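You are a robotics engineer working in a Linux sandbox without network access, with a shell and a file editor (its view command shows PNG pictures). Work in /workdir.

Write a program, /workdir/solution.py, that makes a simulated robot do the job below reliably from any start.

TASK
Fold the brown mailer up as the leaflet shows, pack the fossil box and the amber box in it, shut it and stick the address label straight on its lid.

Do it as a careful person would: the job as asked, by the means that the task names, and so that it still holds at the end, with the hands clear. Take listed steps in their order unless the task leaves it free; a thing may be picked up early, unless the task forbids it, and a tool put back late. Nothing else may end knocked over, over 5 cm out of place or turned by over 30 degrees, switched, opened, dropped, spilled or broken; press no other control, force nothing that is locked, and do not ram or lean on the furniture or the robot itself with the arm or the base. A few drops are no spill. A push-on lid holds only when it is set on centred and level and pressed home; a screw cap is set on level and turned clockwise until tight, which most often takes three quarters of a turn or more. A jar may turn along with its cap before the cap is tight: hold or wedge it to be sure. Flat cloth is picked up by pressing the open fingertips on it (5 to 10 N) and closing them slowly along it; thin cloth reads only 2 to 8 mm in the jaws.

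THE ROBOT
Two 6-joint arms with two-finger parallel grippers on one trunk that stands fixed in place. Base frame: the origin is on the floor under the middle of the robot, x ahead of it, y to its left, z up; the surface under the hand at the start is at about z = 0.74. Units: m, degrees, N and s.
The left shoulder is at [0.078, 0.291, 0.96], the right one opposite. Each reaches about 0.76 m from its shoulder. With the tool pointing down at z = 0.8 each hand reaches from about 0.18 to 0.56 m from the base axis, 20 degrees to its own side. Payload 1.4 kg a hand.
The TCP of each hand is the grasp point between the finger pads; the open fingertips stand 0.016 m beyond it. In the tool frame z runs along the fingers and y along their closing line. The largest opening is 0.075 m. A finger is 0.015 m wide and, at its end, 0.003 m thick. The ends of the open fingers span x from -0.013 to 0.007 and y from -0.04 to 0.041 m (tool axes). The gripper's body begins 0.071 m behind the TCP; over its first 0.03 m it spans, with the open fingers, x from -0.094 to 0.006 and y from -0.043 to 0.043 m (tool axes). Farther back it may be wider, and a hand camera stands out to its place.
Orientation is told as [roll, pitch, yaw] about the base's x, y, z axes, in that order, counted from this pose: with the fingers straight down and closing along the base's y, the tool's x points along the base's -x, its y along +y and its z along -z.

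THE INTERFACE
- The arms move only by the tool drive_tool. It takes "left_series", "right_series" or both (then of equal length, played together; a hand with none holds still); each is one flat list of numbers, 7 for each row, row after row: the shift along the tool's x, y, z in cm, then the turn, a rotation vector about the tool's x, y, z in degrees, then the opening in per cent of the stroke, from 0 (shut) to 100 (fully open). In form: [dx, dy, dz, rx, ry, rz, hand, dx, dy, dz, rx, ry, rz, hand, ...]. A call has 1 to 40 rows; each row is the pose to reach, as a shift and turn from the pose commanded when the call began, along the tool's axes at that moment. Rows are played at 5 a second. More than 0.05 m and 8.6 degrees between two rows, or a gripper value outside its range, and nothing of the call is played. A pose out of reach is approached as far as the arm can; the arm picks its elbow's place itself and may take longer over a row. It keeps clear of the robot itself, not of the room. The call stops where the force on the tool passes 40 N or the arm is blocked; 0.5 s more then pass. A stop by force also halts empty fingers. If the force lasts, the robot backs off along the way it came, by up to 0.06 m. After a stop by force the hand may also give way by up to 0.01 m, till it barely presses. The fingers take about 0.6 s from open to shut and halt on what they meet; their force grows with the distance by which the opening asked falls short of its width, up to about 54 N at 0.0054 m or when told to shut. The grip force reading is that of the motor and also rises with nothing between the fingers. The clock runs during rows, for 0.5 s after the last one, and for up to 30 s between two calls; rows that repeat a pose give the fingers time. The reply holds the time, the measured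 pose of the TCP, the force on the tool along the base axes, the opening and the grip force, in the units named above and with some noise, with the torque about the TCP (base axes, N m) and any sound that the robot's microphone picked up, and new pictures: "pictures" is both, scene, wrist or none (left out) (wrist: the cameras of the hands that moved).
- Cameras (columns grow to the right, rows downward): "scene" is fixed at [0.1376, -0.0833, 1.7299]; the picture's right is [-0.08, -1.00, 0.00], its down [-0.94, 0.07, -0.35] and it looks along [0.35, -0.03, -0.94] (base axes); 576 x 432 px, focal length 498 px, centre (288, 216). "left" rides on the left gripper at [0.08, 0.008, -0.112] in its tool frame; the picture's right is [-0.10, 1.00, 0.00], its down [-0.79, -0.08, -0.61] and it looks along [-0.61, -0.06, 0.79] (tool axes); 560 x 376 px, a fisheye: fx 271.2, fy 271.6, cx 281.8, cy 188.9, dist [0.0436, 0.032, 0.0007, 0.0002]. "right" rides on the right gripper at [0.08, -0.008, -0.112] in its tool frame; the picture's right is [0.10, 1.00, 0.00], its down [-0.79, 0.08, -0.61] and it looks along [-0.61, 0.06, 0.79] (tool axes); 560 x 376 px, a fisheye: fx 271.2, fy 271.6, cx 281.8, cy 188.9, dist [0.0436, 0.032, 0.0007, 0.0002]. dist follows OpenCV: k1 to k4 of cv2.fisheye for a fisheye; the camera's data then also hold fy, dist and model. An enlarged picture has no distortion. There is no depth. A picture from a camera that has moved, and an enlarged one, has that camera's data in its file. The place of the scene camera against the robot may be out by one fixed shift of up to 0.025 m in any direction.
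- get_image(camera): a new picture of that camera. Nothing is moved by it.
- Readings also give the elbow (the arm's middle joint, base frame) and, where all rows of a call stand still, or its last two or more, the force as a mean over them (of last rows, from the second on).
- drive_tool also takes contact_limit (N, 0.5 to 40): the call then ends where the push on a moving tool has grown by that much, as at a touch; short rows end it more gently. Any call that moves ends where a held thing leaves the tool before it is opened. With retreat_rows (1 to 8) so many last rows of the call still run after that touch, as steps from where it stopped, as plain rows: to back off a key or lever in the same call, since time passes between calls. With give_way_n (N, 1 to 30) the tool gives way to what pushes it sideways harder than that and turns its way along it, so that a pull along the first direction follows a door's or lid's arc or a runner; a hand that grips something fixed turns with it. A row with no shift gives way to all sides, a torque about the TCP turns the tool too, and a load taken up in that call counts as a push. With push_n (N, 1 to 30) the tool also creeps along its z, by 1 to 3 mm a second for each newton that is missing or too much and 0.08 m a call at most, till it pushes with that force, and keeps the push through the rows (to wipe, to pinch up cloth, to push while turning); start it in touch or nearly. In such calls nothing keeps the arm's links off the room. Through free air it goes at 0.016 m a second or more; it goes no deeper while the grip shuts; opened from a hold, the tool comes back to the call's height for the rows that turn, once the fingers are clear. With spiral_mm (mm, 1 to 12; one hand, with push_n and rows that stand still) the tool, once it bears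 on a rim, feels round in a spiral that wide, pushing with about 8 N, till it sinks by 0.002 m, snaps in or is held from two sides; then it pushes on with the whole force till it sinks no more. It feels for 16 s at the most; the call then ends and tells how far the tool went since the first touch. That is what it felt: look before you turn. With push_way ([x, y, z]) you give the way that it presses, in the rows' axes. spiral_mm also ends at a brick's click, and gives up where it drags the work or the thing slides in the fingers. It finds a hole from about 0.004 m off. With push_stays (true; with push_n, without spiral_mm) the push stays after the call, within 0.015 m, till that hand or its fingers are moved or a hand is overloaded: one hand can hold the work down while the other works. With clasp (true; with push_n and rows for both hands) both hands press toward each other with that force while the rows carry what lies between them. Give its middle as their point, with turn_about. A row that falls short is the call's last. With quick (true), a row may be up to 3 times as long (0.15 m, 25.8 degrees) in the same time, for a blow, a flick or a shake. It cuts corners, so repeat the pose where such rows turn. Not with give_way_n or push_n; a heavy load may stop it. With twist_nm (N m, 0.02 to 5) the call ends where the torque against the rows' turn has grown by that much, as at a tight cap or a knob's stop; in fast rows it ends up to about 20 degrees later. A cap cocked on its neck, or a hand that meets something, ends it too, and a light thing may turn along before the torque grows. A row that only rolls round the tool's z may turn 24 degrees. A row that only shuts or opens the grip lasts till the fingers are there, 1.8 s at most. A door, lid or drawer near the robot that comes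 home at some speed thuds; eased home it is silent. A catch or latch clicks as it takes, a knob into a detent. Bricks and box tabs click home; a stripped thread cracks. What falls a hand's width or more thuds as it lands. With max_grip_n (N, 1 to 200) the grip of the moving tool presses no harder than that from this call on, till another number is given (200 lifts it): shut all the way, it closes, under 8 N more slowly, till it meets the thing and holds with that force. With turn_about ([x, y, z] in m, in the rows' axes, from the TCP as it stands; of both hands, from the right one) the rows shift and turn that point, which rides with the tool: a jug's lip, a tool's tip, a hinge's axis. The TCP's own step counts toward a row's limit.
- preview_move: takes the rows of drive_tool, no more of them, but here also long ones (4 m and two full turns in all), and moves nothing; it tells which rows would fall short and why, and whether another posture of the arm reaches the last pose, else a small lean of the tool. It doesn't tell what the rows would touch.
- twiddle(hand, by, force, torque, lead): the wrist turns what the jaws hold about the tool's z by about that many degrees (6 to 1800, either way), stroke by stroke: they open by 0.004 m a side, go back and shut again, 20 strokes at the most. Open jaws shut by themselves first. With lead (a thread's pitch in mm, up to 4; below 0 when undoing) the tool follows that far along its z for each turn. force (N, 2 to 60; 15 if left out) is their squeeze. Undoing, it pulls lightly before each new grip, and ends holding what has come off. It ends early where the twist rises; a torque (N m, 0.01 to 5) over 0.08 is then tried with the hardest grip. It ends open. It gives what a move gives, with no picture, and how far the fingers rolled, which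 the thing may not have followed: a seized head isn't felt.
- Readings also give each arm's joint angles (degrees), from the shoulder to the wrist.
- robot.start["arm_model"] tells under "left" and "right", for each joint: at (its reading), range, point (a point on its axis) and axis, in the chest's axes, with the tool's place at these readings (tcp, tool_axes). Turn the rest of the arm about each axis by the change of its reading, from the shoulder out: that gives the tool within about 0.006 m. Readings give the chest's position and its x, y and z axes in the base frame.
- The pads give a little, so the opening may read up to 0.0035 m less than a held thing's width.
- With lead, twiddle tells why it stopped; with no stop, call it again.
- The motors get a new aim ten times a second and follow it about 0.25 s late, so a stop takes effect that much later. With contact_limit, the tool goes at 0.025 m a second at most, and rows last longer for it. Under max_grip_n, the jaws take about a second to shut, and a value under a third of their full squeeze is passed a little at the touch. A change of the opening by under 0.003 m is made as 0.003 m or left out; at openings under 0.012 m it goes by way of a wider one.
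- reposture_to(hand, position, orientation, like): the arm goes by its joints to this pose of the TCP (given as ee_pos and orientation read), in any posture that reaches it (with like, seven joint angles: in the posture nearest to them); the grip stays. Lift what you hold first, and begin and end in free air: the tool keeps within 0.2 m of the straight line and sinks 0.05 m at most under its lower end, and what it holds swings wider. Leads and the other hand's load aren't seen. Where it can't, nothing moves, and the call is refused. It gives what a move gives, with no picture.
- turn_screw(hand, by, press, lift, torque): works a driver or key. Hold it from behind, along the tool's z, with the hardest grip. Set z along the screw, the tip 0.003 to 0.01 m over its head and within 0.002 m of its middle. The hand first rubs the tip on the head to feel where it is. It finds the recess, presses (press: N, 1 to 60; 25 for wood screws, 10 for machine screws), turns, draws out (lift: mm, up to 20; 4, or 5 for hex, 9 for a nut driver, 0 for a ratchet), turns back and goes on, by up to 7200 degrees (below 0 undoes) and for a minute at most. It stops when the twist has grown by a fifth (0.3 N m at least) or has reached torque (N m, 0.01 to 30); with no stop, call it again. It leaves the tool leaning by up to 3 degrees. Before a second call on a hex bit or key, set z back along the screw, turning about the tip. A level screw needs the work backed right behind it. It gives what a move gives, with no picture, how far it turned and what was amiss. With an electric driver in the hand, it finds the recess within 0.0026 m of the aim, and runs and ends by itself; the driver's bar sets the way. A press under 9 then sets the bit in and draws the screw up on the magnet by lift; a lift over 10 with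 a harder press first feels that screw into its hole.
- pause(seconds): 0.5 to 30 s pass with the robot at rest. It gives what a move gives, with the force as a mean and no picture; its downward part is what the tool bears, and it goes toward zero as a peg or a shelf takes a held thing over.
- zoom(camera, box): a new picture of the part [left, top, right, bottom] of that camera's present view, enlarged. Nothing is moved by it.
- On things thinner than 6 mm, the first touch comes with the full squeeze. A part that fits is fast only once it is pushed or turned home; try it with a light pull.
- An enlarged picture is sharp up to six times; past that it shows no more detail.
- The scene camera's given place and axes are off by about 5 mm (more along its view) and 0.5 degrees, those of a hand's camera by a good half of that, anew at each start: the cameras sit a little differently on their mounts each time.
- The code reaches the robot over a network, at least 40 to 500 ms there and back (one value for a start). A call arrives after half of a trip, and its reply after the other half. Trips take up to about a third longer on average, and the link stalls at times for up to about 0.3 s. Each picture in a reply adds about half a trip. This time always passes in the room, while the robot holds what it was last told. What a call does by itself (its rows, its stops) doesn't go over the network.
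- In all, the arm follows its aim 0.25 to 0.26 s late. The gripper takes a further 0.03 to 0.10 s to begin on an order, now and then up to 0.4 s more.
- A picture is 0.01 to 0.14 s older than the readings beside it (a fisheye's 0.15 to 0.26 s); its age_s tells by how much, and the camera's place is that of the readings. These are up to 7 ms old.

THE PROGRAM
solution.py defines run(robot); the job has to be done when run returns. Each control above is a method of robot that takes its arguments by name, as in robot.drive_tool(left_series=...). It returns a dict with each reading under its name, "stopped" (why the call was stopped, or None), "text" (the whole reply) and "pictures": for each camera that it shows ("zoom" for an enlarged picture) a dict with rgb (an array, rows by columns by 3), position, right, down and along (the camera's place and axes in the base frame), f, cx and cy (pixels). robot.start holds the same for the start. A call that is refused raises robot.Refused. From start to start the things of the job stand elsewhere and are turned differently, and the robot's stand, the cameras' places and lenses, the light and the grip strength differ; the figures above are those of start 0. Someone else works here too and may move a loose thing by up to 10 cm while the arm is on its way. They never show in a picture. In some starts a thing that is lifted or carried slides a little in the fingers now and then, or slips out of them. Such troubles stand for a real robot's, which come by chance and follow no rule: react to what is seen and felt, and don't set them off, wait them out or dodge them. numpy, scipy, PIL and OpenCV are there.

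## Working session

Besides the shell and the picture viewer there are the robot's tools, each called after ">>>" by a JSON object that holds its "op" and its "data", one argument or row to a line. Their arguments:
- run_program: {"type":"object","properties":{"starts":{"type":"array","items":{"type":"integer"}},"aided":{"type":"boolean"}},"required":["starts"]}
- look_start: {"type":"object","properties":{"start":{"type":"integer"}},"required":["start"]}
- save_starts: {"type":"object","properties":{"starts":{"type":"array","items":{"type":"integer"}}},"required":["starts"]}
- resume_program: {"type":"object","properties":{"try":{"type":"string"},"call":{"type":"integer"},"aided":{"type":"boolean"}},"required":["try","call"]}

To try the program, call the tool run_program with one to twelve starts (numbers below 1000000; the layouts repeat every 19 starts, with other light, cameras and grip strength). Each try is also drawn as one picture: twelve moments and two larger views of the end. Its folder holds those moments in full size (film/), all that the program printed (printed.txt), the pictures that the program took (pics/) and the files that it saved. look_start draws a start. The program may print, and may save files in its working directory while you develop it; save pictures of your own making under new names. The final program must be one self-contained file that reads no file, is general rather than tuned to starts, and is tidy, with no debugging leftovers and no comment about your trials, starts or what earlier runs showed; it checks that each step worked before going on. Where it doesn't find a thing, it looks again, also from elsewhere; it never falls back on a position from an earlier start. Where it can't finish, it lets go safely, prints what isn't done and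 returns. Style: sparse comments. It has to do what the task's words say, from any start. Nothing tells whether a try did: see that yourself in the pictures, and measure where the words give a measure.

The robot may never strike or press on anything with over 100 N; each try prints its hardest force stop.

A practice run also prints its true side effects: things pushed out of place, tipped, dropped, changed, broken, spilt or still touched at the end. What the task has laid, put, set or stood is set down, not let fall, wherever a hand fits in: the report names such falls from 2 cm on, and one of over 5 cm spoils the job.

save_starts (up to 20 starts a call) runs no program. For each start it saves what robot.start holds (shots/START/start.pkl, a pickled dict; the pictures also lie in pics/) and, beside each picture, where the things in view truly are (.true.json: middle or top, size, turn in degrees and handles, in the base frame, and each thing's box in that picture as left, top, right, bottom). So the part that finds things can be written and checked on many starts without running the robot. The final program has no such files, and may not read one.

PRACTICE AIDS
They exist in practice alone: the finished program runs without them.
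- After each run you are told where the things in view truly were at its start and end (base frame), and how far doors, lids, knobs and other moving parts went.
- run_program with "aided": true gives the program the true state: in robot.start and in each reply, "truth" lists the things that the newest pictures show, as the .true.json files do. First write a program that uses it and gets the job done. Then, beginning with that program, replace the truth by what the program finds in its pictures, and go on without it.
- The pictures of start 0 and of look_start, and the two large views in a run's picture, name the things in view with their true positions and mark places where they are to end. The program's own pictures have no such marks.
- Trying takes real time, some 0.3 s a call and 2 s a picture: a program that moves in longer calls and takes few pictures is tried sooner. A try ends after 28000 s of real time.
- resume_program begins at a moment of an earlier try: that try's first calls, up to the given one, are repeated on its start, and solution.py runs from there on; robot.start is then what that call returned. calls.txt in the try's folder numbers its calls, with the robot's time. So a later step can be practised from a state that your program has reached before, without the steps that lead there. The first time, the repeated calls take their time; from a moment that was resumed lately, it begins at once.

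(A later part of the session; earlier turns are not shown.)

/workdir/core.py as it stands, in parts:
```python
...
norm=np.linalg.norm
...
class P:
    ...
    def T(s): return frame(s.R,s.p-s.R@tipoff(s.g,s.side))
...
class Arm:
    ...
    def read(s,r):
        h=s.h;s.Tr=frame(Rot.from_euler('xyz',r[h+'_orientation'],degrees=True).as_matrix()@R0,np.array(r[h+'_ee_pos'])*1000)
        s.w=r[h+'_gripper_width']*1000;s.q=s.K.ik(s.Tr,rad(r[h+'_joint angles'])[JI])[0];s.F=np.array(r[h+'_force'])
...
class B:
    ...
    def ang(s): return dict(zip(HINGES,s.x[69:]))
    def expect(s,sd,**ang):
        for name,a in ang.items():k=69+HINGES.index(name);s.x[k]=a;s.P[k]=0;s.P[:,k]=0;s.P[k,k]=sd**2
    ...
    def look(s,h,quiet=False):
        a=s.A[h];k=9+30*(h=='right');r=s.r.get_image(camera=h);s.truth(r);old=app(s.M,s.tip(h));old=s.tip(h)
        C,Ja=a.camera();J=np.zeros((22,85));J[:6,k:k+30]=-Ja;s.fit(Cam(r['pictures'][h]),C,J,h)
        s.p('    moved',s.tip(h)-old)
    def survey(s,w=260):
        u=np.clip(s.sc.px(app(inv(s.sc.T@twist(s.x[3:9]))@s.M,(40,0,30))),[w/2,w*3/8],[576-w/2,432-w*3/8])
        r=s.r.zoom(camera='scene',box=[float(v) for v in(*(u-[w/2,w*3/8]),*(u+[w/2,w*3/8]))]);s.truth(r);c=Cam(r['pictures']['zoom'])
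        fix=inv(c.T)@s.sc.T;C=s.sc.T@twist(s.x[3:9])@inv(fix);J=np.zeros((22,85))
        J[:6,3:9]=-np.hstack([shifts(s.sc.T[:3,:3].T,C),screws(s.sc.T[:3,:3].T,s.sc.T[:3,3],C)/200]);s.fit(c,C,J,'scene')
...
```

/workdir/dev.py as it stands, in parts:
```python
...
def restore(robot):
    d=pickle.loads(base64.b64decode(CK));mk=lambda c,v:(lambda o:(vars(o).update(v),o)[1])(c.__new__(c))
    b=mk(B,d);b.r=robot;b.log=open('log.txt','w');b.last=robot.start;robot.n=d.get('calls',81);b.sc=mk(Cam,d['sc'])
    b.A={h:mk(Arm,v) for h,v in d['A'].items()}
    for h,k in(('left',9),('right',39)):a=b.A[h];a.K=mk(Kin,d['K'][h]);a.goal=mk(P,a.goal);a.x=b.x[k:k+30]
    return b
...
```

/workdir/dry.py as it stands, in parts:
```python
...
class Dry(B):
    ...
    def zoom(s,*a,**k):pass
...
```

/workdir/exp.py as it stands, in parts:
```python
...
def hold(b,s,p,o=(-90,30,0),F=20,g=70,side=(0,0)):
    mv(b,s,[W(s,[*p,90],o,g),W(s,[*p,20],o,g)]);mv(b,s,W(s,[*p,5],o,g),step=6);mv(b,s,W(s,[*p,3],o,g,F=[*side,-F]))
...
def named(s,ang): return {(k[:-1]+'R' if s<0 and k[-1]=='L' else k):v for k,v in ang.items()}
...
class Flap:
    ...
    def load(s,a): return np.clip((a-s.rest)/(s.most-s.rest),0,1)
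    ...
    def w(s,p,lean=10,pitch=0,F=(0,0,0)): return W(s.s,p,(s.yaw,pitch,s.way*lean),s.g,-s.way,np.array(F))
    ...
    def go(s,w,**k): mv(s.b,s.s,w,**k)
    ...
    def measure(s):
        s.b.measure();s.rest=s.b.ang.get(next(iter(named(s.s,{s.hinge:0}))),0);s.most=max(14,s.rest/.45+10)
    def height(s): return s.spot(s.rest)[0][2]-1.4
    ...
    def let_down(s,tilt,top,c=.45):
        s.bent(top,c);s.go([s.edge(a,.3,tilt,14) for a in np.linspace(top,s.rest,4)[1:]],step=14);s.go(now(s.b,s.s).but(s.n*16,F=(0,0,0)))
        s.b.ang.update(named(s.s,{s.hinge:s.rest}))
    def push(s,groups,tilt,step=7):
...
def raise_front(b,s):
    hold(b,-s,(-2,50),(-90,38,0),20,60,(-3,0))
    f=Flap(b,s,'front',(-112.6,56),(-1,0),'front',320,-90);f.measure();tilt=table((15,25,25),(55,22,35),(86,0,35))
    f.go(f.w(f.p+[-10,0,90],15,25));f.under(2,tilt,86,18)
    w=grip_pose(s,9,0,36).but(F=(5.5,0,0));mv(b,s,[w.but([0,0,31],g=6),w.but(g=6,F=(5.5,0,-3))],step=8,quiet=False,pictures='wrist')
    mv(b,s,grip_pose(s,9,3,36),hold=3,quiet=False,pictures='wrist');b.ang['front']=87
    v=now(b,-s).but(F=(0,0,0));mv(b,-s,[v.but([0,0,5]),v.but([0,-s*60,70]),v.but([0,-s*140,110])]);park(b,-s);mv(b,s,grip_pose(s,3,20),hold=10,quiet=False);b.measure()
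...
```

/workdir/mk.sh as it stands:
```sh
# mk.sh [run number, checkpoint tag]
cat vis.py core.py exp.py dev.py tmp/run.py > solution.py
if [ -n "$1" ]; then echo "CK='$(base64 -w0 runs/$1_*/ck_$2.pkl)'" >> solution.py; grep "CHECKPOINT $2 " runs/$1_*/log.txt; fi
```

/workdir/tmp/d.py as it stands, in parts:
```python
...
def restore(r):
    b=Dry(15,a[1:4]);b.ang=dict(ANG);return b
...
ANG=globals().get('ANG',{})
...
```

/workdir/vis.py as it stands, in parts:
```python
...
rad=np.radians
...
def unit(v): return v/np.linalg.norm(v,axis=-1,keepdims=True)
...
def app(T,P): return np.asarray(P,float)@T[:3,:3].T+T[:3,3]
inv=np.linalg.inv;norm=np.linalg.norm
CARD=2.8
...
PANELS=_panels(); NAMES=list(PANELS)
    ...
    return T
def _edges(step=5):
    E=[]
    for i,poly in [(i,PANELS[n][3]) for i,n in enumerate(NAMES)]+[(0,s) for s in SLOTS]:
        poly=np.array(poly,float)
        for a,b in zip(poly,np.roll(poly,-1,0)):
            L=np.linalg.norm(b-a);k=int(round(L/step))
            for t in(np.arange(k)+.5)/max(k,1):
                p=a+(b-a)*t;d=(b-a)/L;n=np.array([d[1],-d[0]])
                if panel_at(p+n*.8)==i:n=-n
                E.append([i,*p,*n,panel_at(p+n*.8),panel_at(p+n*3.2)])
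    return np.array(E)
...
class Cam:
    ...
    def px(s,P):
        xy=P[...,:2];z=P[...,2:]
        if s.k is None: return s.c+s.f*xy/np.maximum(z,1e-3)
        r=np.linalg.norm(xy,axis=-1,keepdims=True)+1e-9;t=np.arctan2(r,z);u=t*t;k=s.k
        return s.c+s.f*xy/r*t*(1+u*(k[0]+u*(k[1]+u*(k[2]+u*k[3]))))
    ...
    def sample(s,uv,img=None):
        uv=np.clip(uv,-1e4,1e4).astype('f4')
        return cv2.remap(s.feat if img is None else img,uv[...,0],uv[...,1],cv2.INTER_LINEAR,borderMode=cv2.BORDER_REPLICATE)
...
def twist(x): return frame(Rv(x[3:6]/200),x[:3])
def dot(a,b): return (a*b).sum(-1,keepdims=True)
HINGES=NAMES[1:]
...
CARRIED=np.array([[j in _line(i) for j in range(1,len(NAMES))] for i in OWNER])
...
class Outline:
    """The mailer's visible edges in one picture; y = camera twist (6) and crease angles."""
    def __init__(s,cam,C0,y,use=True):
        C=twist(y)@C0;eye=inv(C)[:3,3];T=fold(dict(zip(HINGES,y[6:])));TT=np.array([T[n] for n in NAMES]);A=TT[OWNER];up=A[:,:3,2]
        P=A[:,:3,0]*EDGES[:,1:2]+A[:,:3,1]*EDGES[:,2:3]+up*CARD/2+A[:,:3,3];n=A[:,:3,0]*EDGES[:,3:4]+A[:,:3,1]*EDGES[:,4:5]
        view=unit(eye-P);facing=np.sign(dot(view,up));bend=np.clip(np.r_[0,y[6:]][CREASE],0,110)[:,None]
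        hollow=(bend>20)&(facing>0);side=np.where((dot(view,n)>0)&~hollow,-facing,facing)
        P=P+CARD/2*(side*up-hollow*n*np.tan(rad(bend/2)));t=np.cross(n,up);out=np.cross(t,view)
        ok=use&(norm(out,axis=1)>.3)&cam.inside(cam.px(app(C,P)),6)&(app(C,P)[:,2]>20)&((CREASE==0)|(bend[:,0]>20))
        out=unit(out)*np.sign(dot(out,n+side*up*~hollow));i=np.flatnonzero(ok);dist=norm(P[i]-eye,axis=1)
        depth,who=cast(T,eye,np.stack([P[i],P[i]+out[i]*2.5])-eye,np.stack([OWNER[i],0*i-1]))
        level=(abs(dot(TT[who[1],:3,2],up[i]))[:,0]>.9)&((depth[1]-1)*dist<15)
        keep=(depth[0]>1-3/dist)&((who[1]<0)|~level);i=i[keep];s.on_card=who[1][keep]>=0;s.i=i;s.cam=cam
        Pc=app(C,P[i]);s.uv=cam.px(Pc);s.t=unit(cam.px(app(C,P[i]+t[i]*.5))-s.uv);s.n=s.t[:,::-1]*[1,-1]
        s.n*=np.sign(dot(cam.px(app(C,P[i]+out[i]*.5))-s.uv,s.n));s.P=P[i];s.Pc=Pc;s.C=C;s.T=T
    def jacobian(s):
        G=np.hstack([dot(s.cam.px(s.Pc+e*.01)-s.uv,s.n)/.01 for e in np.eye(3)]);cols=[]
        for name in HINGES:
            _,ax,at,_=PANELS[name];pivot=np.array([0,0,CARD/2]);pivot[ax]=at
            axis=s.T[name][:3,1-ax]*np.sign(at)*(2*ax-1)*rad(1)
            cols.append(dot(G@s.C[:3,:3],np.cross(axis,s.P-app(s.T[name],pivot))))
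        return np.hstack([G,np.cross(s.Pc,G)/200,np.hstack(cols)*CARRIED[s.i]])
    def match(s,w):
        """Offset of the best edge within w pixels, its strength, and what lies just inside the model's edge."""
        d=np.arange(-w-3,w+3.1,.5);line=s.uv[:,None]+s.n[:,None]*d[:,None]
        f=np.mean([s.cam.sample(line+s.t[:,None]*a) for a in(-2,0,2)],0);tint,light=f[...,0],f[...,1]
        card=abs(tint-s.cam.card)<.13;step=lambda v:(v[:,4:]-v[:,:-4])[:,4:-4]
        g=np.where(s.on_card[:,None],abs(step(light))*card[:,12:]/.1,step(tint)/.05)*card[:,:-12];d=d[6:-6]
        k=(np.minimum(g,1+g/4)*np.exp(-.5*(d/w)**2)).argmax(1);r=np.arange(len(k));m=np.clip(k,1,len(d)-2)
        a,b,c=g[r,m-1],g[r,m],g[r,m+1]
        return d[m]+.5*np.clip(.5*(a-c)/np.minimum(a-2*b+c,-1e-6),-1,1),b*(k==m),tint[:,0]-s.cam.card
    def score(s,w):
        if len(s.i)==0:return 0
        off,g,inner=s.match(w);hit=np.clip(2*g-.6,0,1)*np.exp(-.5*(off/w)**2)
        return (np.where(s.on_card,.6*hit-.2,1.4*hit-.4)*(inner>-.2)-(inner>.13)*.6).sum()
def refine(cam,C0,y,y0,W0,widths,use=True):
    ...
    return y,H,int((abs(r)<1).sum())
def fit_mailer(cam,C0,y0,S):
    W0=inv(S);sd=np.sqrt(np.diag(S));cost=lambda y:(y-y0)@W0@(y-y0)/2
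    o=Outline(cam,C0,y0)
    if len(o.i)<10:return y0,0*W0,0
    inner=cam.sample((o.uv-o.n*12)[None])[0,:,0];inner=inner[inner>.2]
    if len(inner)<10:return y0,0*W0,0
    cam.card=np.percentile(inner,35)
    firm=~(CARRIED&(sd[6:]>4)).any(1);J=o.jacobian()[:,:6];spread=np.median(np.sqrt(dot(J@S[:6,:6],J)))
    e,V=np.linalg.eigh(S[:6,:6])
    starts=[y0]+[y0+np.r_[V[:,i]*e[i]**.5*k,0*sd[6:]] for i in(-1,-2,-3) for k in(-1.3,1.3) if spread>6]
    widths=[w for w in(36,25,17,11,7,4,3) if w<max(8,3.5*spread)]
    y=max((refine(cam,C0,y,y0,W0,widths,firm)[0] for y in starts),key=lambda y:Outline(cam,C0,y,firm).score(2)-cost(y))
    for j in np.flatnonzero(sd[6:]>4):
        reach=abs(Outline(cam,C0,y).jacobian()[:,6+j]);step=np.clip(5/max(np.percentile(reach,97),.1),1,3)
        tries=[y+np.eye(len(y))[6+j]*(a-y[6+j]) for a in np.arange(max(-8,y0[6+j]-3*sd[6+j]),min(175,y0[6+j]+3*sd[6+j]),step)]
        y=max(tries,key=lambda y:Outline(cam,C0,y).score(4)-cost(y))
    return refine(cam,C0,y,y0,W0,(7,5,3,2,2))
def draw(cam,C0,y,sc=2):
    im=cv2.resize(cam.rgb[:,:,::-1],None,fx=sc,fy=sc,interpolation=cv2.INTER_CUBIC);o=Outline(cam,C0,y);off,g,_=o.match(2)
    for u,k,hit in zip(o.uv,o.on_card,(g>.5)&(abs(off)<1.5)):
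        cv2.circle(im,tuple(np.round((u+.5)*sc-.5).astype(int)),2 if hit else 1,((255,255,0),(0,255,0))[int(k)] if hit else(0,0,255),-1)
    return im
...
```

```bash
cd /workdir && cat dry.py; cat tmp/d.py; cat runs/043_start15/log.txt | cut -c1-220 | tail -30; cat mont.py
```

```text
import sys,pickle,json
src=''.join(open('/workdir/'+f).read() for f in('vis.py','core.py','exp.py','dev.py'))
exec(src);DRY=True
from scipy.ndimage import distance_transform_edt as edt
DIST=[edt(MAP[::4,::4]!=i) for i in range(len(NAMES))]
OUT=np.array([(4,16),(-6,16),(-9,14.4),(-17,5.6),(-28,-10),(-60,-28),(-95,-40),(-95,-55),(4,-55),(4,16)],float)
_o=densify(OUT,4);_g=np.array([(x,z) for x in range(-92,4,8) for z in range(-52,16,8) if cv2.pointPolygonTest(OUT.astype('f4'),(x,z),False)>0])
_f=np.vstack([_o,_g])
def boxpts(x,y,z,st=9):
    G=np.stack(np.meshgrid(*[np.linspace(a,b,int(abs(b-a)/st)+2) for a,b in(x,y,z)]),-1).reshape(-1,3)
    return G[np.any([(G[:,i]==v) for i,r in enumerate((x,y,z)) for v in r],0)]
BODY=np.vstack([boxpts((-94,6),(-43,43),(-101,-71)),boxpts((-94,6),(-58,58),(-71,-55)),boxpts((-80,-8),(-36,36),(-170,-101))])
CAMERA=np.vstack([boxpts((0,75),(-6,6),(-122,-108)),boxpts((72,98),(-22,22),(-128,-100))])
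def cloud(g):
    F=np.vstack([np.c_[_f[:,0],s*(g/2+t*(3+(16-_f[:,1])*.3)),_f[:,1]] for s in(1,-1) for t in(0,1)])
    return {'tip':F[F[:,2]>4],'fing':F[F[:,2]<=4],'body':BODY,'cam':CAMERA}
def gaps(Pm,T):
    o={}
    for i,n in enumerate(NAMES):
        q=app(inv(T[n]),Pm);c=np.round(q[:,:2]+[130,225]).astype(int);cc=np.clip(c,0,[424,449])
        d=DIST[i][cc[:,0],cc[:,1]]+norm(c-cc,axis=1);o[n]=np.hypot(d,np.maximum(abs(q[:,2]-1.4)-1.4,0)).min()
    return o
class Dry(B):
    def __init__(s,k=15,pose=None):
        st=pickle.load(open(f'/workdir/shots/{k}/start.pkl','rb'));st['truth']=json.load(open(f'/workdir/shots/{k}/pics/000_scene.true.json'))
        class R:start=st;n=0;pause=lambda s,**k:0
        B.__init__(s,R());s.log=sys.stdout;s.rec=[];s.on=True
        if pose:s.x[:3]=pose[0],pose[1],rad(pose[2])
        for h,sg in(('left',1),('right',-1)):s.A[h].goal=W(sg,(-30,190,120),(-30,10,0),30).moved(s.M)
    def zoom(s,*a,**k):pass
    pic=look=tips=locate=angles=measure=zoom
    def tip(s,h):return s.A[h].goal.moved(inv(s.M)).p
    def force(s,h):return s.A[h].goal.moved(inv(s.M)).F
    def go(s,step=30,hold=0,left=None,right=None,**kw):
        fr=sys._getframe(1)
        while fr.f_code.co_name in('mv','go','<lambda>'):fr=fr.f_back
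        tag=f'{fr.f_code.co_name}:{fr.f_lineno-OFFSET}'
        for h,t in(('left',left),('right',right)):
            if t is None:continue
            A=s.A[h];best={};qs=[];wx=999;o=s.A['left' if h=='right' else 'right'];lo={}
            other=app(o.goal.T(),np.vstack(list(cloud(o.goal.g).values())))[::5];arm=999
            for w in t if isinstance(t,list) else[t]:
                wm=w.moved(s.M);c=A.goal.on(wm.side);n=int(max(norm(c.p-wm.p)/12,np.degrees(norm(rv(c.R.T@wm.R)))/8))+1
                for u in np.arange(1,n+1)/n:
                    g=c.to(wm,u);q,ok=A.K.ik(g.T(),A.qt);A.qt=q;qs.append(q)
                    if not ok:best['IK']=-1
                    ang={**s.ang,**getattr(w,'ang',{})}
                    if hasattr(w,'ang') and u<1:continue
                    T=fold(ang)
                    for part,C in cloud(g.g).items():
                        Pw=app(g.T(),C);Pm=app(inv(s.M),Pw)
                        if part!='tip':
                            for k,d in gaps(Pm,T).items():best[part+'-'+k]=min(best.get(part+'-'+k,99),d)
                            arm=min(arm,norm(Pw[::5,None]-other,axis=2).min())
                        k=Pw[:,2]<np.where(abs(Pw[:,1])>200,930,855)
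                        if k.any():wx=min(wx,(Pw[k,0]-15*(abs(Pw[k,1])>200)).min())
                        far=abs(Pm[:,1])>225
                        if far.any():lo['out']=min(lo.get('out',999),Pm[far,2].min())
                        if part in('body','cam'):lo['z']=min(lo.get('z',999),Pm[:,2].min())
                A.goal=wm;s.ang.update(getattr(w,'ang',{}))
            qs=np.degrees(qs);m=np.minimum(qs-np.degrees(A.K.lim[:,0]),np.degrees(A.K.lim[:,1])-qs).min(0)
            msg={k:round(float(v)) for k,v in best.items() if v<LIMIT}
            if m.min()<6:msg['q%d'%(m.argmin()+1)]=round(m.min())
            if qs[:,2].min()<40:msg['elbow']=round(qs[:,2].min())
            if wx<178:msg['BODY']=round(wx)
            if arm<45:msg['arm']=round(arm)
            if lo.get('out',999)<90:msg['out z']=round(lo['out'])
            if lo['z']<20:msg['low']=round(lo['z'])
            if msg and s.on:print(tag,h[0],w.p,msg)
OFFSET=sum(open('/workdir/'+f).read().count('\n') for f in('vis.py','core.py'));LIMIT=5
exec(open('/workdir/dry.py').read());exec(open('/workdir/tmp/run.py').read())
a=[float(x) for x in sys.argv[1:]];LIMIT=a[0]
def start(r):return Dry(15,(359,-15,9))
def restore(r):
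    b=Dry(15,a[1:4]);b.ang=dict(ANG);return b
def relocate(*a):pass
ANG=globals().get('ANG',{})
Arm.here=lambda s:None
main(type("R",(),{})())
   t 229.5 [0.398, -0.026, 0.742] -3.0 0 earBR=-1 wingR=1
CHECKPOINT e call 109
   t 238.0 [0.398, -0.026, 0.741] -3.0 0 back=75 front=14 earBL=-1 wingR=1
   TEXT ['stopped in row 5 (right hand): the force on the tool passed its limit at 40 N (the readings are from after the stop); the commanded pose is now the measured one']
import sys,cv2,numpy as np,glob
# mont.py out ncols scale files...
out,nc,sc=sys.argv[1],int(sys.argv[2]),float(sys.argv[3])
fs=sys.argv[4:]
ims=[]
for f in fs:
    im=cv2.imread(f)
    im=cv2.resize(im,None,fx=sc,fy=sc,interpolation=cv2.INTER_AREA if sc<1 else cv2.INTER_CUBIC)
    cv2.putText(im,f.split('/')[-1][:-4],(3,14),0,.5,(0,255,255),1)
    ims.append(im)
H=max(i.shape[0] for i in ims);W=max(i.shape[1] for i in ims)
nr=-(-len(ims)//nc)
o=np.zeros((H*nr,W*nc,3),np.uint8)
for k,im in enumerate(ims): o[k//nc*H:k//nc*H+im.shape[0],k%nc*W:k%nc*W+im.shape[1]]=im
cv2.imwrite(out,o)
```

View /workdir/start0/pics/000_scene.png

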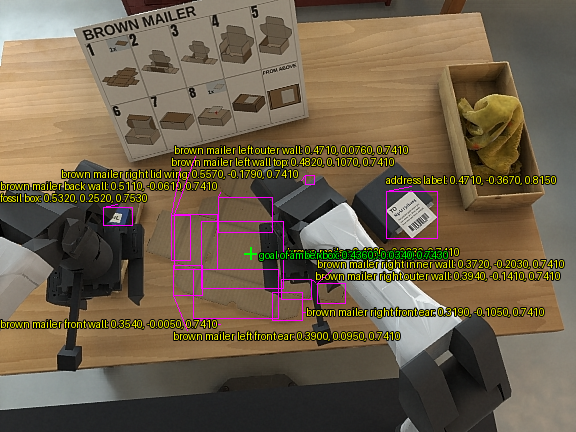

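```bash
cd /workdir && python3 - <<'E'
import re
d=open('dev.py').read()
d=d.replace("    b=mk(B,d);b.r=robot;","    d.pop('ang',0)\n    if len(d['x'])<85:P0=np.eye(85)*.3**2;P0[:69,:69]=d['P'];d['P']=P0;d['x']=np.r_[d['x'],np.zeros(16)]\n    b=mk(B,d);b.r=robot;")
open('dev.py','w').write(d)
e=open('exp.py').read()
e=e.replace("s.b.ang.update(named(s.s,{s.hinge:s.rest}))","s.b.expect(8,**named(s.s,{s.hinge:s.rest}))")
e=e.replace(";b.ang['front']=87",";b.expect(5,front=87)")
e=e.replace("s.b.measure();s.rest=s.b.ang.get(next(iter(named(s.s,{s.hinge:0}))),0);","name=next(iter(named(s.s,{s.hinge:0})));s.b.expect(10,**{name:s.rest or s.b.ang[name]});s.b.measure();s.rest=s.b.ang[name];")
open('exp.py','w').write(e)
y=open('dry.py').read()
y=y.replace("    def zoom(s,*a,**k):pass","    def setang(s,ang):s.expect(1,**ang)\n    def zoom(s,*a,**k):pass").replace("s.ang.update(getattr(w,'ang',{}))","s.setang(getattr(w,'ang',{}))").replace("pic=look=","survey=pic=look=")
open('dry.py','w').write(y)
t=open('tmp/d.py').read().replace("b.ang=dict(ANG)","b.expect(1,**ANG)")
open('tmp/d.py','w').write(t)
E
cat > tmp/run.py <<'E'
def main(robot):
    b=restore(robot);s=-1
    b.expect(12,back=70,front=20);b.expect(2,**{k:0 for k in HINGES if k not in('back','front')});b.P[:3,:3]+=np.diag([3,3,rad(1.5)])**2
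    b.survey();b.look('left');b.look('right')
    hold(b,-s,(-2,50),(-90,38,0),20,60,(-3,0));b.look('left')
    f=Flap(b,s,'front',(-112.6,56),(-1,0),'front',320,-90);f.measure();f.go(f.w(f.p+[-10,0,90],15,25));b.look('right')
    for z in(50,30,18,10):
        f.go(f.w([-123,56,z],25,25),step=10,quiet=False);b.look('right')
E
bash mk.sh 043 e
```

```text
CHECKPOINT e call 109
```

>>> {"op": "resume_program", "data": {
  "try": "runs/043_start15",
  "call": 109,
  "aided": true
}}

```text
start 15: the program ran to its end; ended at 250 s after 18 calls; force stops 0; side effects: swap box is still touched; swap box front is still touched; picture: runs/045_start15/film.png
truly, at the start (base frame, m): brown mailer middle [0.359, -0.015, 0.741], turned -81.0 degrees; fossil box middle [0.484, 0.263, 0.753], turned -87.0 degrees; brown mailer inside top [0.363, -0.015, 0.743], turned -81.0 degrees; amber box middle [0.388, 0.258, 0.753], turned -87.0 degrees; address label middle [0.444, -0.408, 0.815], turned -64.0 degrees; brown mailer right front ear middle [0.295, -0.133, 0.741], turned to -0.0 degrees (shut 90.0, open 0.0); brown mailer left inner wall middle [0.33, 0.163, 0.741], turned to 0.0 degrees (shut 90.0, open 0.0); brown mailer right outer wall middle [0.378, -0.129, 0.741], turned to -0.0 degrees (shut 90.0, open 0.0); brown mailer left wall top middle [0.335, 0.131, 0.741], turned to 0.0 degrees (shut 90.0, open 0.0); brown mailer right wall top middle [0.383, -0.162, 0.741], turned to 0.0 degrees (shut 90.0, open 0.0); brown mailer left outer wall middle [0.341, 0.099, 0.741], turned to -0.0 degrees (shut 90.0, open 0.0); brown mailer front wall middle [0.277, -0.028, 0.741], turned to 0.0 degrees (shut 90.0, open 0.0); brown mailer right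 inner wall middle [0.388, -0.194, 0.741], turned to 0.0 degrees (shut 90.0, open 0.0); swap tray middle [0.436, 0.26, 0.746], turned -87.0 degrees; brown mailer left back ear middle [0.423, 0.103, 0.741], turned to 0.0 degrees (shut 90.0, open 0.0); brown mailer right back ear middle [0.457, -0.107, 0.741], turned to 0.0 degrees (shut 90.0, open 0.0)
truly, at the end (base frame, m): brown mailer middle [0.398, -0.026, 0.741], turned -93.0 degrees; fossil box middle [0.484, 0.263, 0.753], turned -87.0 degrees; brown mailer inside top [0.402, -0.026, 0.743], turned -93.0 degrees; amber box middle [0.388, 0.258, 0.753], turned -87.0 degrees; address label middle [0.444, -0.408, 0.815], turned -64.0 degrees; brown mailer right front ear middle [0.311, -0.127, 0.748], turned to 0.0 degrees (shut 90.0, open 0.0); brown mailer left outer wall middle [0.405, 0.09, 0.742], turned to 0.0 degrees (shut 90.0, open 0.0); brown mailer left back ear middle [0.466, 0.077, 0.768], turned to -1.3 degrees (shut 90.0, open 0.0); brown mailer front wall middle [0.316, -0.021, 0.748], turned to 13.3 degrees (shut 90.0, open 0.0); brown mailer left wall top middle [0.407, 0.122, 0.742], turned to -0.1 degrees (shut 90.0, open 0.0); brown mailer left front ear middle [0.323, 0.085, 0.748], turned to 0.0 degrees (shut 90.0, open 0.0); brown mailer back wall middle [0.46, -0.029, 0.77], turned to 74.6 degrees (shut 90.0, open 0.0); brown mailer left inner wall middle [0.409, 0.155, 0.742], turned to 0.1 degrees (shut 90.0, open 0.0); brown mailer right outer wall middle [0.391, -0.141, 0.742], turned to 0.0 degrees (shut 90.0, open 0.0); brown mailer left lid wing middle [0.487, 0.065, 0.85], turned to 0.0 degrees (shut 90.0, open 0.0); brown mailer right wall top middle [0.389, -0.174, 0.742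], turned to -0.0 degrees (shut 90.0, open 0.0)
truly, parts that move: brown mailer right front ear turns from 90 (shut) to 0 (open) degrees: -0 at the start, -0 to -0 on the way, 0 at the end; brown mailer left inner wall turns from 90 (shut) to 0 (open) degrees: 0 at the start, 0 to 0.1 on the way, 0.1 at the end; brown mailer right outer wall turns from 90 (shut) to 0 (open) degrees: -0 at the start, -0 to -0 on the way, 0 at the end; brown mailer left wall top turns from 90 (shut) to 0 (open) degrees: 0 at the start, -0.1 to 0 on the way, -0.1 at the end; brown mailer right wall top turns from 90 (shut) to 0 (open) degrees: 0 at the start, 0 to 0 on the way, -0 at the end; brown mailer left outer wall turns from 90 (shut) to 0 (open) degrees: -0 at the start, -0 to -0 on the way, 0 at the end; brown mailer front wall turns from 90 (shut) to 0 (open) degrees: 0 at the start, 0 to 13.9 on the way, 13.3 at the end; brown mailer right inner wall turns from 90 (shut) to 0 (open) degrees: 0 at the start, 0 to 0 on the way, 0 at the end
```

```bash
cd /workdir && d=$(ls -d runs/* | tail -1); echo $d; cat $d/log.txt; ls $d
```

```text
runs/045_start15
look scene 110 n 328 M [397.6 -25.9] [-3.4] ([0.398, -0.026], -3.0) front=15 back=75
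look left 111 n 127 M [397.2 -25.1] [-3.6] ([0.398, -0.026], -3.0) front=15 back=75
    moved [ 0.7 -1.2  0.8]
look right 112 n 206 M [397.1 -26. ] [-3.6] ([0.398, -0.026], -3.0) front=15 back=75
    moved [0.3 1.8 0.2]
look left 116 n 47 M [397.4 -26.2] [-3.6] ([0.398, -0.026], -3.0) front=15(14) back=75(75)
    moved [-1.6  1.2  0.3]
look scene 117 n 278 M [397.4 -26.2] [-3.6] ([0.398, -0.026], -3.0) front=15(14) back=75(75)
look right 119 n 59 M [397.1 -26.2] [-3.6] ([0.398, -0.026], -3.0) front=15(14) back=75(75)
    moved [1.2 0.1 0.2]
 r t 245.7 want [-123.  -56.   50.] err [-1.2 -1.8 -3.3] rot [-0.6  0.4 -0.1] F [-1.5 -1.3  4.1] w 29.0
look right 121 n 51 M [397.1 -26.2] [-3.6] ([0.398, -0.026], -3.0) front=15(14) back=75(75)
    moved [ 0.2 -0.5 -0.2]
 r t 247.2 want [-123.  -56.   30.] err [-1.3 -1.2 -4.6] rot [-0.6  0.3 -0.1] F [-3.  -2.6  7.8] w 29.0
look right 123 n 49 M [397.  -26.2] [-3.6] ([0.398, -0.026], -3.0) front=15(14) back=75(75)
    moved [-0.2  0.2 -0.1]
 r t 248.5 want [-123.  -56.   18.] err [-2.2 -1.4 -3.8] rot [-0.6  0.3  0.1] F [-1.8 -1.8  5.5] w 29.0
look right 125 n 45 M [397.  -26.2] [-3.6] ([0.398, -0.026], -3.0) front=15(14) back=75(75)
    moved [0.  0.1 0.1]
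 r t 249.7 want [-123.  -56.   10.] err [-2.4 -1.5 -1.5] rot [-0.5  0.2  0.1] F [0.5 0.1 0. ] w 29.0
look right 127 n 60 M [397.  -26.2] [-3.6] ([0.398, -0.026], -3.0) front=15(13) back=75(75)
    moved [ 0.1 -0.1 -0. ]
calls.txt
film
film.png
fit_110.pkl
fit_111.pkl
fit_112.pkl
fit_116.pkl
fit_117.pkl
fit_119.pkl
fit_121.pkl
fit_123.pkl
fit_125.pkl
fit_127.pkl
log.txt
pics
printed.txt
solution.py
```

```bash
cd /workdir && cat > tmp/vf.py <<'E'
import sys,pickle,glob
exec(open('/workdir/vis.py').read())
d=sorted(glob.glob('/workdir/runs/*'))[-1] if not sys.argv[1].startswith('r') else glob.glob('/workdir/runs/'+sys.argv.pop(1)[1:]+'_*')[0]
nc,sc=int(sys.argv[1]),float(sys.argv[2]);ims=[]
for n in sys.argv[3:]:
    raw,C0,y0,S,y,t=pickle.load(open(f'{d}/fit_{int(n):03d}.pkl','rb'));c=Cam(raw)
    o=Outline(c,C0,y0);inner=c.sample((o.uv-o.n*12)[None])[0,:,0];c.card=np.percentile(inner[inner>.2],35)
    im=cv2.resize(draw(c,C0,y),None,fx=sc/2,fy=sc/2,interpolation=cv2.INTER_AREA);cv2.putText(im,n,(3,14),0,.5,(0,255,255),1);ims.append(im)
H=max(i.shape[0] for i in ims);W=max(i.shape[1] for i in ims);o=np.zeros((H*-(-len(ims)//nc),W*nc,3),np.uint8)
for k,im in enumerate(ims): o[k//nc*H:k//nc*H+im.shape[0],k%nc*W:k%nc*W+im.shape[1]]=im
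cv2.imwrite('/workdir/tmp/a.png',o)
E
python3 tmp/vf.py 2 1.2 117 116 119 127
```

```text
(no output)
```

View /workdir/tmp/a.png

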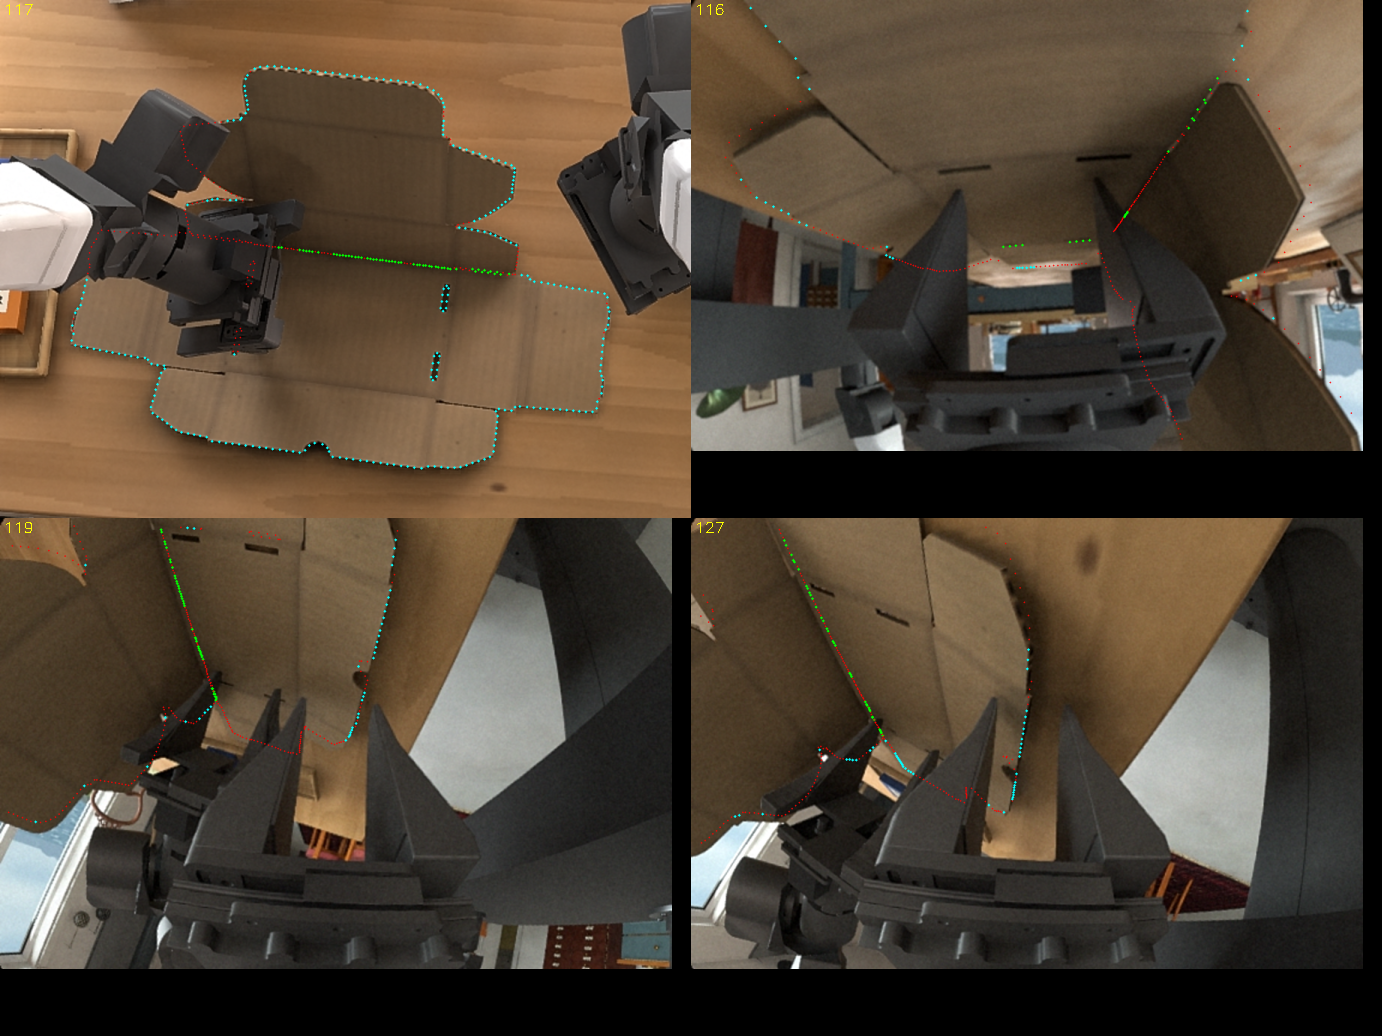

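```bash
cd /workdir && cat > tmp/rf.py <<'E'
import sys,pickle,glob,time
exec(open('/workdir/vis.py').read());np.set_printoptions(precision=1,suppress=True,linewidth=200)
d=glob.glob('/workdir/runs/'+sys.argv[1]+'_*')[0];nc,sc,inf=int(sys.argv[2]),float(sys.argv[3]),float(sys.argv[4]);ims=[]
for n in sys.argv[5:]:
    raw,C0,y0,S,y,t=pickle.load(open(f'{d}/fit_{int(n):03d}.pkl','rb'));c=Cam(raw)
    S2=S+np.diag([inf**2]*6+[0]*16);t0=time.time()
    y,H,k=fit_mailer(c,C0,y0,S2)
    tipc=np.array([0,0,0.]);print(n,k,'sd',np.sqrt(np.diag(S))[:6],'y',y[:6],y[6:8],'tip shift',(inv(C0)@inv(twist(y))@[0,20,145,1]-inv(C0)@[0,20,145,1])[:3],round(time.time()-t0,2),round(Outline(c,C0,y).score(2)))
    im=cv2.resize(draw(c,C0,y),None,fx=sc/2,fy=sc/2,interpolation=cv2.INTER_AREA);cv2.putText(im,n,(3,14),0,.5,(0,255,255),1);ims.append(im)
H=max(i.shape[0] for i in ims);W=max(i.shape[1] for i in ims);o=np.zeros((H*-(-len(ims)//nc),W*nc,3),np.uint8)
for k,im in enumerate(ims): o[k//nc*H:k//nc*H+im.shape[0],k%nc*W:k%nc*W+im.shape[1]]=im
cv2.imwrite('/workdir/tmp/a.png',o)
E
python3 tmp/rf.py 045 3 1 5 111 112 116 119 123 127
```

```text
111 141 sd [3.8 2.6 2.8 1.4 1.7 1.6] y [ 0.   1.4  2.4  3.5 -0.4  0.7] [15.2 75. ] tip shift [-1.   0.9  2.6] 0.52 76
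112 230 sd [2.3 2.  2.2 1.3 1.4 1.3] y [-3.1  2.2 -1.6  3.1 -0.   0.3] [15.2 74.8] tip shift [-1.3  3.  -0.9] 0.52 162
116 71 sd [3.7 2.6 2.3 1.7 1.5 2.8] y [ 0.4 -0.3  3.6 -0.1 -1.6  4.8] [15.  75.2] tip shift [1.4 3.3 1.2] 0.49 19
119 108 sd [2.1 1.7 1.9 1.5 1.7 1.4] y [ 1.1  6.2  3.8 -0.7 -1.3 -0.6] [14.8 75.2] tip shift [ 2.  -6.4 -3.8] 0.43 66
123 77 sd [1.2 1.2 1.5 1.2 1.2 1. ] y [ 0.4  3.6  0.7 -1.2 -2.5  3. ] [15.1 75.1] tip shift [ 0.4 -2.8 -3.9] 0.41 -2
127 66 sd [1.  1.1 1.3 1.  0.9 0.8] y [ 0.9  3.   1.7 -1.1 -1.8  2.4] [15.1 75.1] tip shift [ 0.9 -3.2 -2.4] 0.41 -13
```

View /workdir/tmp/a.png

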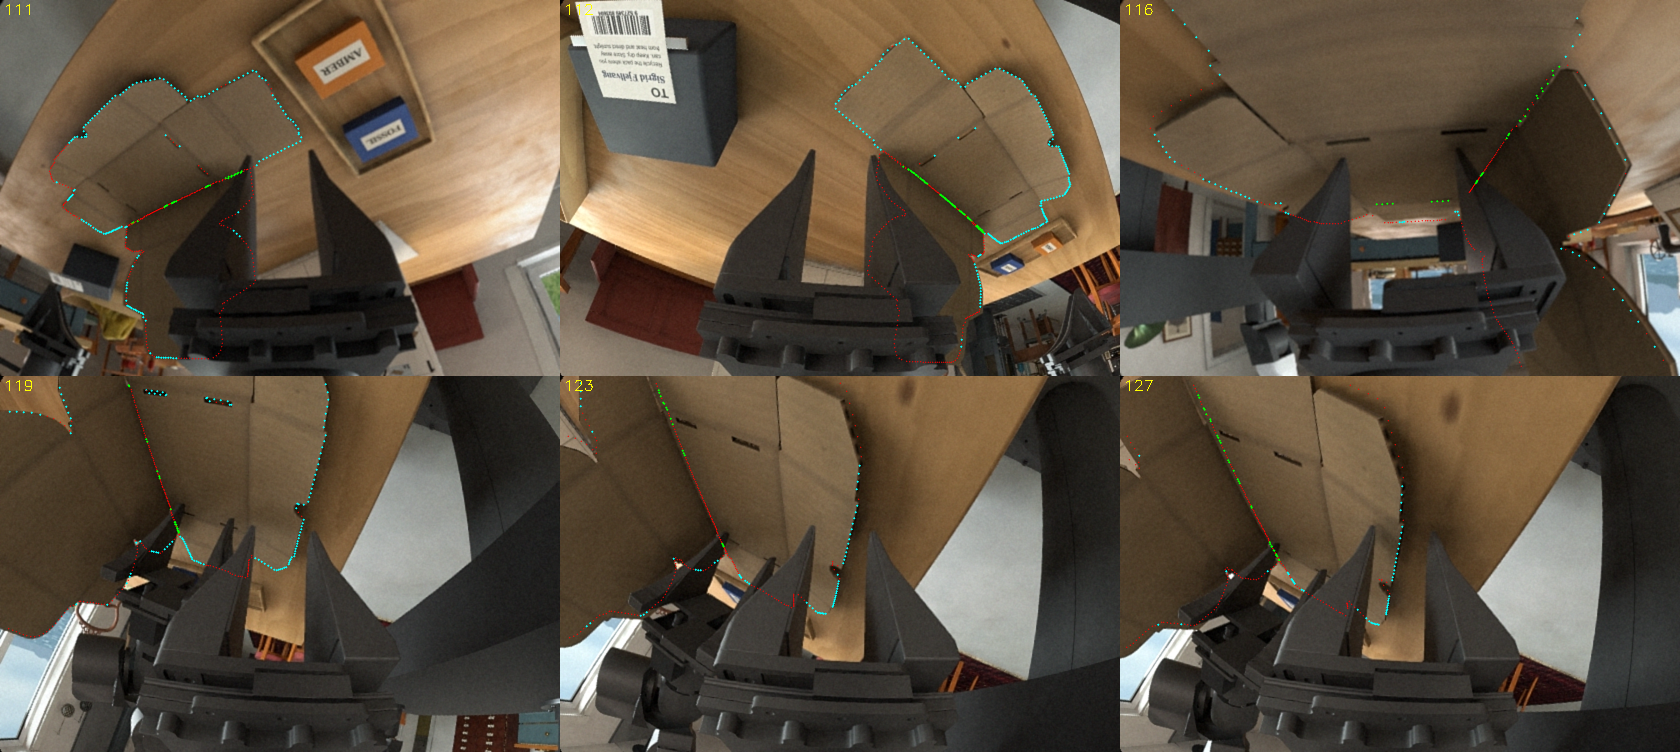

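```bash
cd /workdir && python3 - <<'E'
v=open('vis.py').read()
v=v.replace("def _edges(step=5):","def _edges(step=2.5):")
v=v.replace("""        out=unit(out)*np.sign(dot(out,n+side*up*~hollow));i=np.flatnonzero(ok);dist""","""        out=unit(out)*np.sign(dot(out,n+side*up*~hollow));i=np.flatnonzero(ok)
        i=i[np.diff(np.cumsum(np.minimum(norm(cam.px(app(C,P[i]+t[i]*2.5))-cam.px(app(C,P[i])),axis=1)/6,1))//1,prepend=0)>0];dist""")
a=v.index("    def jacobian(s):");b=v.index("    def match(s,w):")
v=v[:a]+'''    def jacobian(s,n=None):
        G=np.hstack([dot(s.cam.px(s.Pc+e*.01)-s.uv,s.n if n is None else n)/.01 for e in np.eye(3)]);cols=[]
        for name in HINGES:
            _,ax,at,_=PANELS[name];pivot=np.array([0,0,CARD/2]);pivot[ax]=at
            axis=s.T[name][:3,1-ax]*np.sign(at)*(2*ax-1)*rad(1)
            cols.append(dot(G@s.C[:3,:3],np.cross(axis,s.P-app(s.T[name],pivot))))
        return np.hstack([G,np.cross(s.Pc,G)/200,np.hstack(cols)*CARRIED[s.i]])
'''+v[b:]
a=v.index("def fit_mailer(");b=v.index("    for j in np.flatnonzero(sd[6:]>4):")
v=v[:a]+'''RNG=np.random.default_rng(0)
def edge_distances(cam):
    """Distance to the nearest card edge by direction: 12 maps for card against table, 12 for card against card."""
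    h,w=cam.rgb.shape[:2];uv=np.dstack(np.meshgrid(np.arange(w),np.arange(h))).astype('f4');maps=[]
    card=(abs(cam.feat[...,0]-cam.card)<.13).astype('f4')
    for k,least in((0,.014),(1,.03)):
        f=cv2.GaussianBlur(cam.feat[...,k],(0,0),.9);g=np.dstack(np.gradient(f)[::-1]);m=norm(g,axis=2);d=g/(m[...,None]+1e-9)
        edge=(m>least)&(m>=cam.sample(uv+d,m))&(m>=cam.sample(uv-d,m))&(cam.sample(uv-3*d,card)>.5)&((cam.sample(uv+3*d,card)>.5)|(k==0))
        for a in rad(np.arange(0,360,30)):
            c=d@[np.cos(a),np.sin(a)];maps.append(cv2.distanceTransform((~(edge&((abs(c) if k else c)>.9))).astype('u1'),cv2.DIST_L2,3))
    return np.array(maps)
def search(o,D,y0,S,count=2500):
    """A few good poses within the prior, by annealed sampling."""
    Ju,Jv=(o.jacobian(e) for e in np.eye(2));layer=np.round(np.arctan2(o.n[:,1],o.n[:,0])/rad(30)).astype(int)%12+12*o.on_card
    L=np.linalg.cholesky(S);Ju,Jv=(Ju@L).astype('f4'),(Jv@L).astype('f4');H=(Ju.T@Ju+Jv.T@Jv)/len(Ju);e,V=np.linalg.eigh(H)
    Z=RNG.standard_normal((count,len(y0))).astype('f4');weight=np.where(o.on_card,.5,1)
    for s in np.geomspace(np.clip(e.sum()**.5/2,3,12),1.5,7):
        u=np.clip(o.uv[:,0]+Z@Ju.T+.5,0,D.shape[2]-1).astype(int);v=np.clip(o.uv[:,1]+Z@Jv.T+.5,0,D.shape[1]-1).astype(int)
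        best=Z[np.argsort((Z*Z).sum(1)/2-1/(1+(D[layer,v,u]/s)**2)@weight)[:count//25]]
        Z=np.repeat(best,25,0);Z+=RNG.standard_normal(Z.shape)*np.minimum(.5,.5*s/np.sqrt(abs(e)+1e-9))*RNG.random((count,1))@V.T
    return y0+best[[0,1,5,20]]@L.T
def fit_mailer(cam,C0,y0,S):
    W0=inv(S);sd=np.sqrt(np.diag(S));cost=lambda y:(y-y0)@W0@(y-y0)/2
    o=Outline(cam,C0,y0)
    if len(o.i)<10:return y0,0*W0,0
    inner=cam.sample((o.uv-o.n*12)[None])[0,:,0];inner=inner[inner>.2]
    if len(inner)<10:return y0,0*W0,0
    cam.card=np.percentile(inner,35);firm=~(CARRIED&(sd[6:]>4)).any(1);o=Outline(cam,C0,y0,firm)
    starts=[y0]
    if len(o.i)>10:starts+=list(search(o,edge_distances(cam),y0,S))
    y=max((refine(cam,C0,np.where(sd>4*np.r_[[99]*6,[1]*16],y0,y),y0,W0,(6,4,3),firm)[0] for y in starts),key=lambda y:Outline(cam,C0,y,firm).score(2)-cost(y))
'''+v[b:]
v=v.replace("return refine(cam,C0,y,y0,W0,(7,5,3,2,2))","return refine(cam,C0,y,y0,W0,(5,3,2,2))")
open('vis.py','w').write(v)
E
python3 tmp/rf.py 045 3 1 4 111 112 116 119 123 127
```

```text
111 83 sd [3.8 2.6 2.8 1.4 1.7 1.6] y [ 0.4  0.8  0.8  2.1 -0.4  1.4] [15.2 75. ] tip shift [-0.3  0.1  1.2] 0.45 47
112 111 sd [2.3 2.  2.2 1.3 1.4 1.3] y [-1.9  1.1 -1.9  1.9 -0.5 -0.3] [15.2 75. ] tip shift [-0.3  2.7 -1. ] 0.37 82
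116 99 sd [3.7 2.6 2.3 1.7 1.5 2.8] y [ 0.7 -0.4  3.9 -0.6 -1.3  4. ] [15.  75.2] tip shift [0.9 3.6 0.9] 0.39 40
119 74 sd [2.1 1.7 1.9 1.5 1.7 1.4] y [ 0.6  4.7  2.5 -2.2 -0.1 -1.6] [14.9 75.2] tip shift [ 2.4 -5.  -4. ] 0.34 61
123 38 sd [1.2 1.2 1.5 1.2 1.2 1. ] y [-2.5  1.9  1.8 -2.1 -0.2  1.3] [15.1 75. ] tip shift [-1.2 -3.2 -3.1] 0.35 -8
127 59 sd [1.  1.1 1.3 1.  0.9 0.8] y [-2.2  4.6  5.7 -1.8  1.7  0.4] [14.9 75. ] tip shift [ 0.9 -7.7 -2.5] 0.34 20
```

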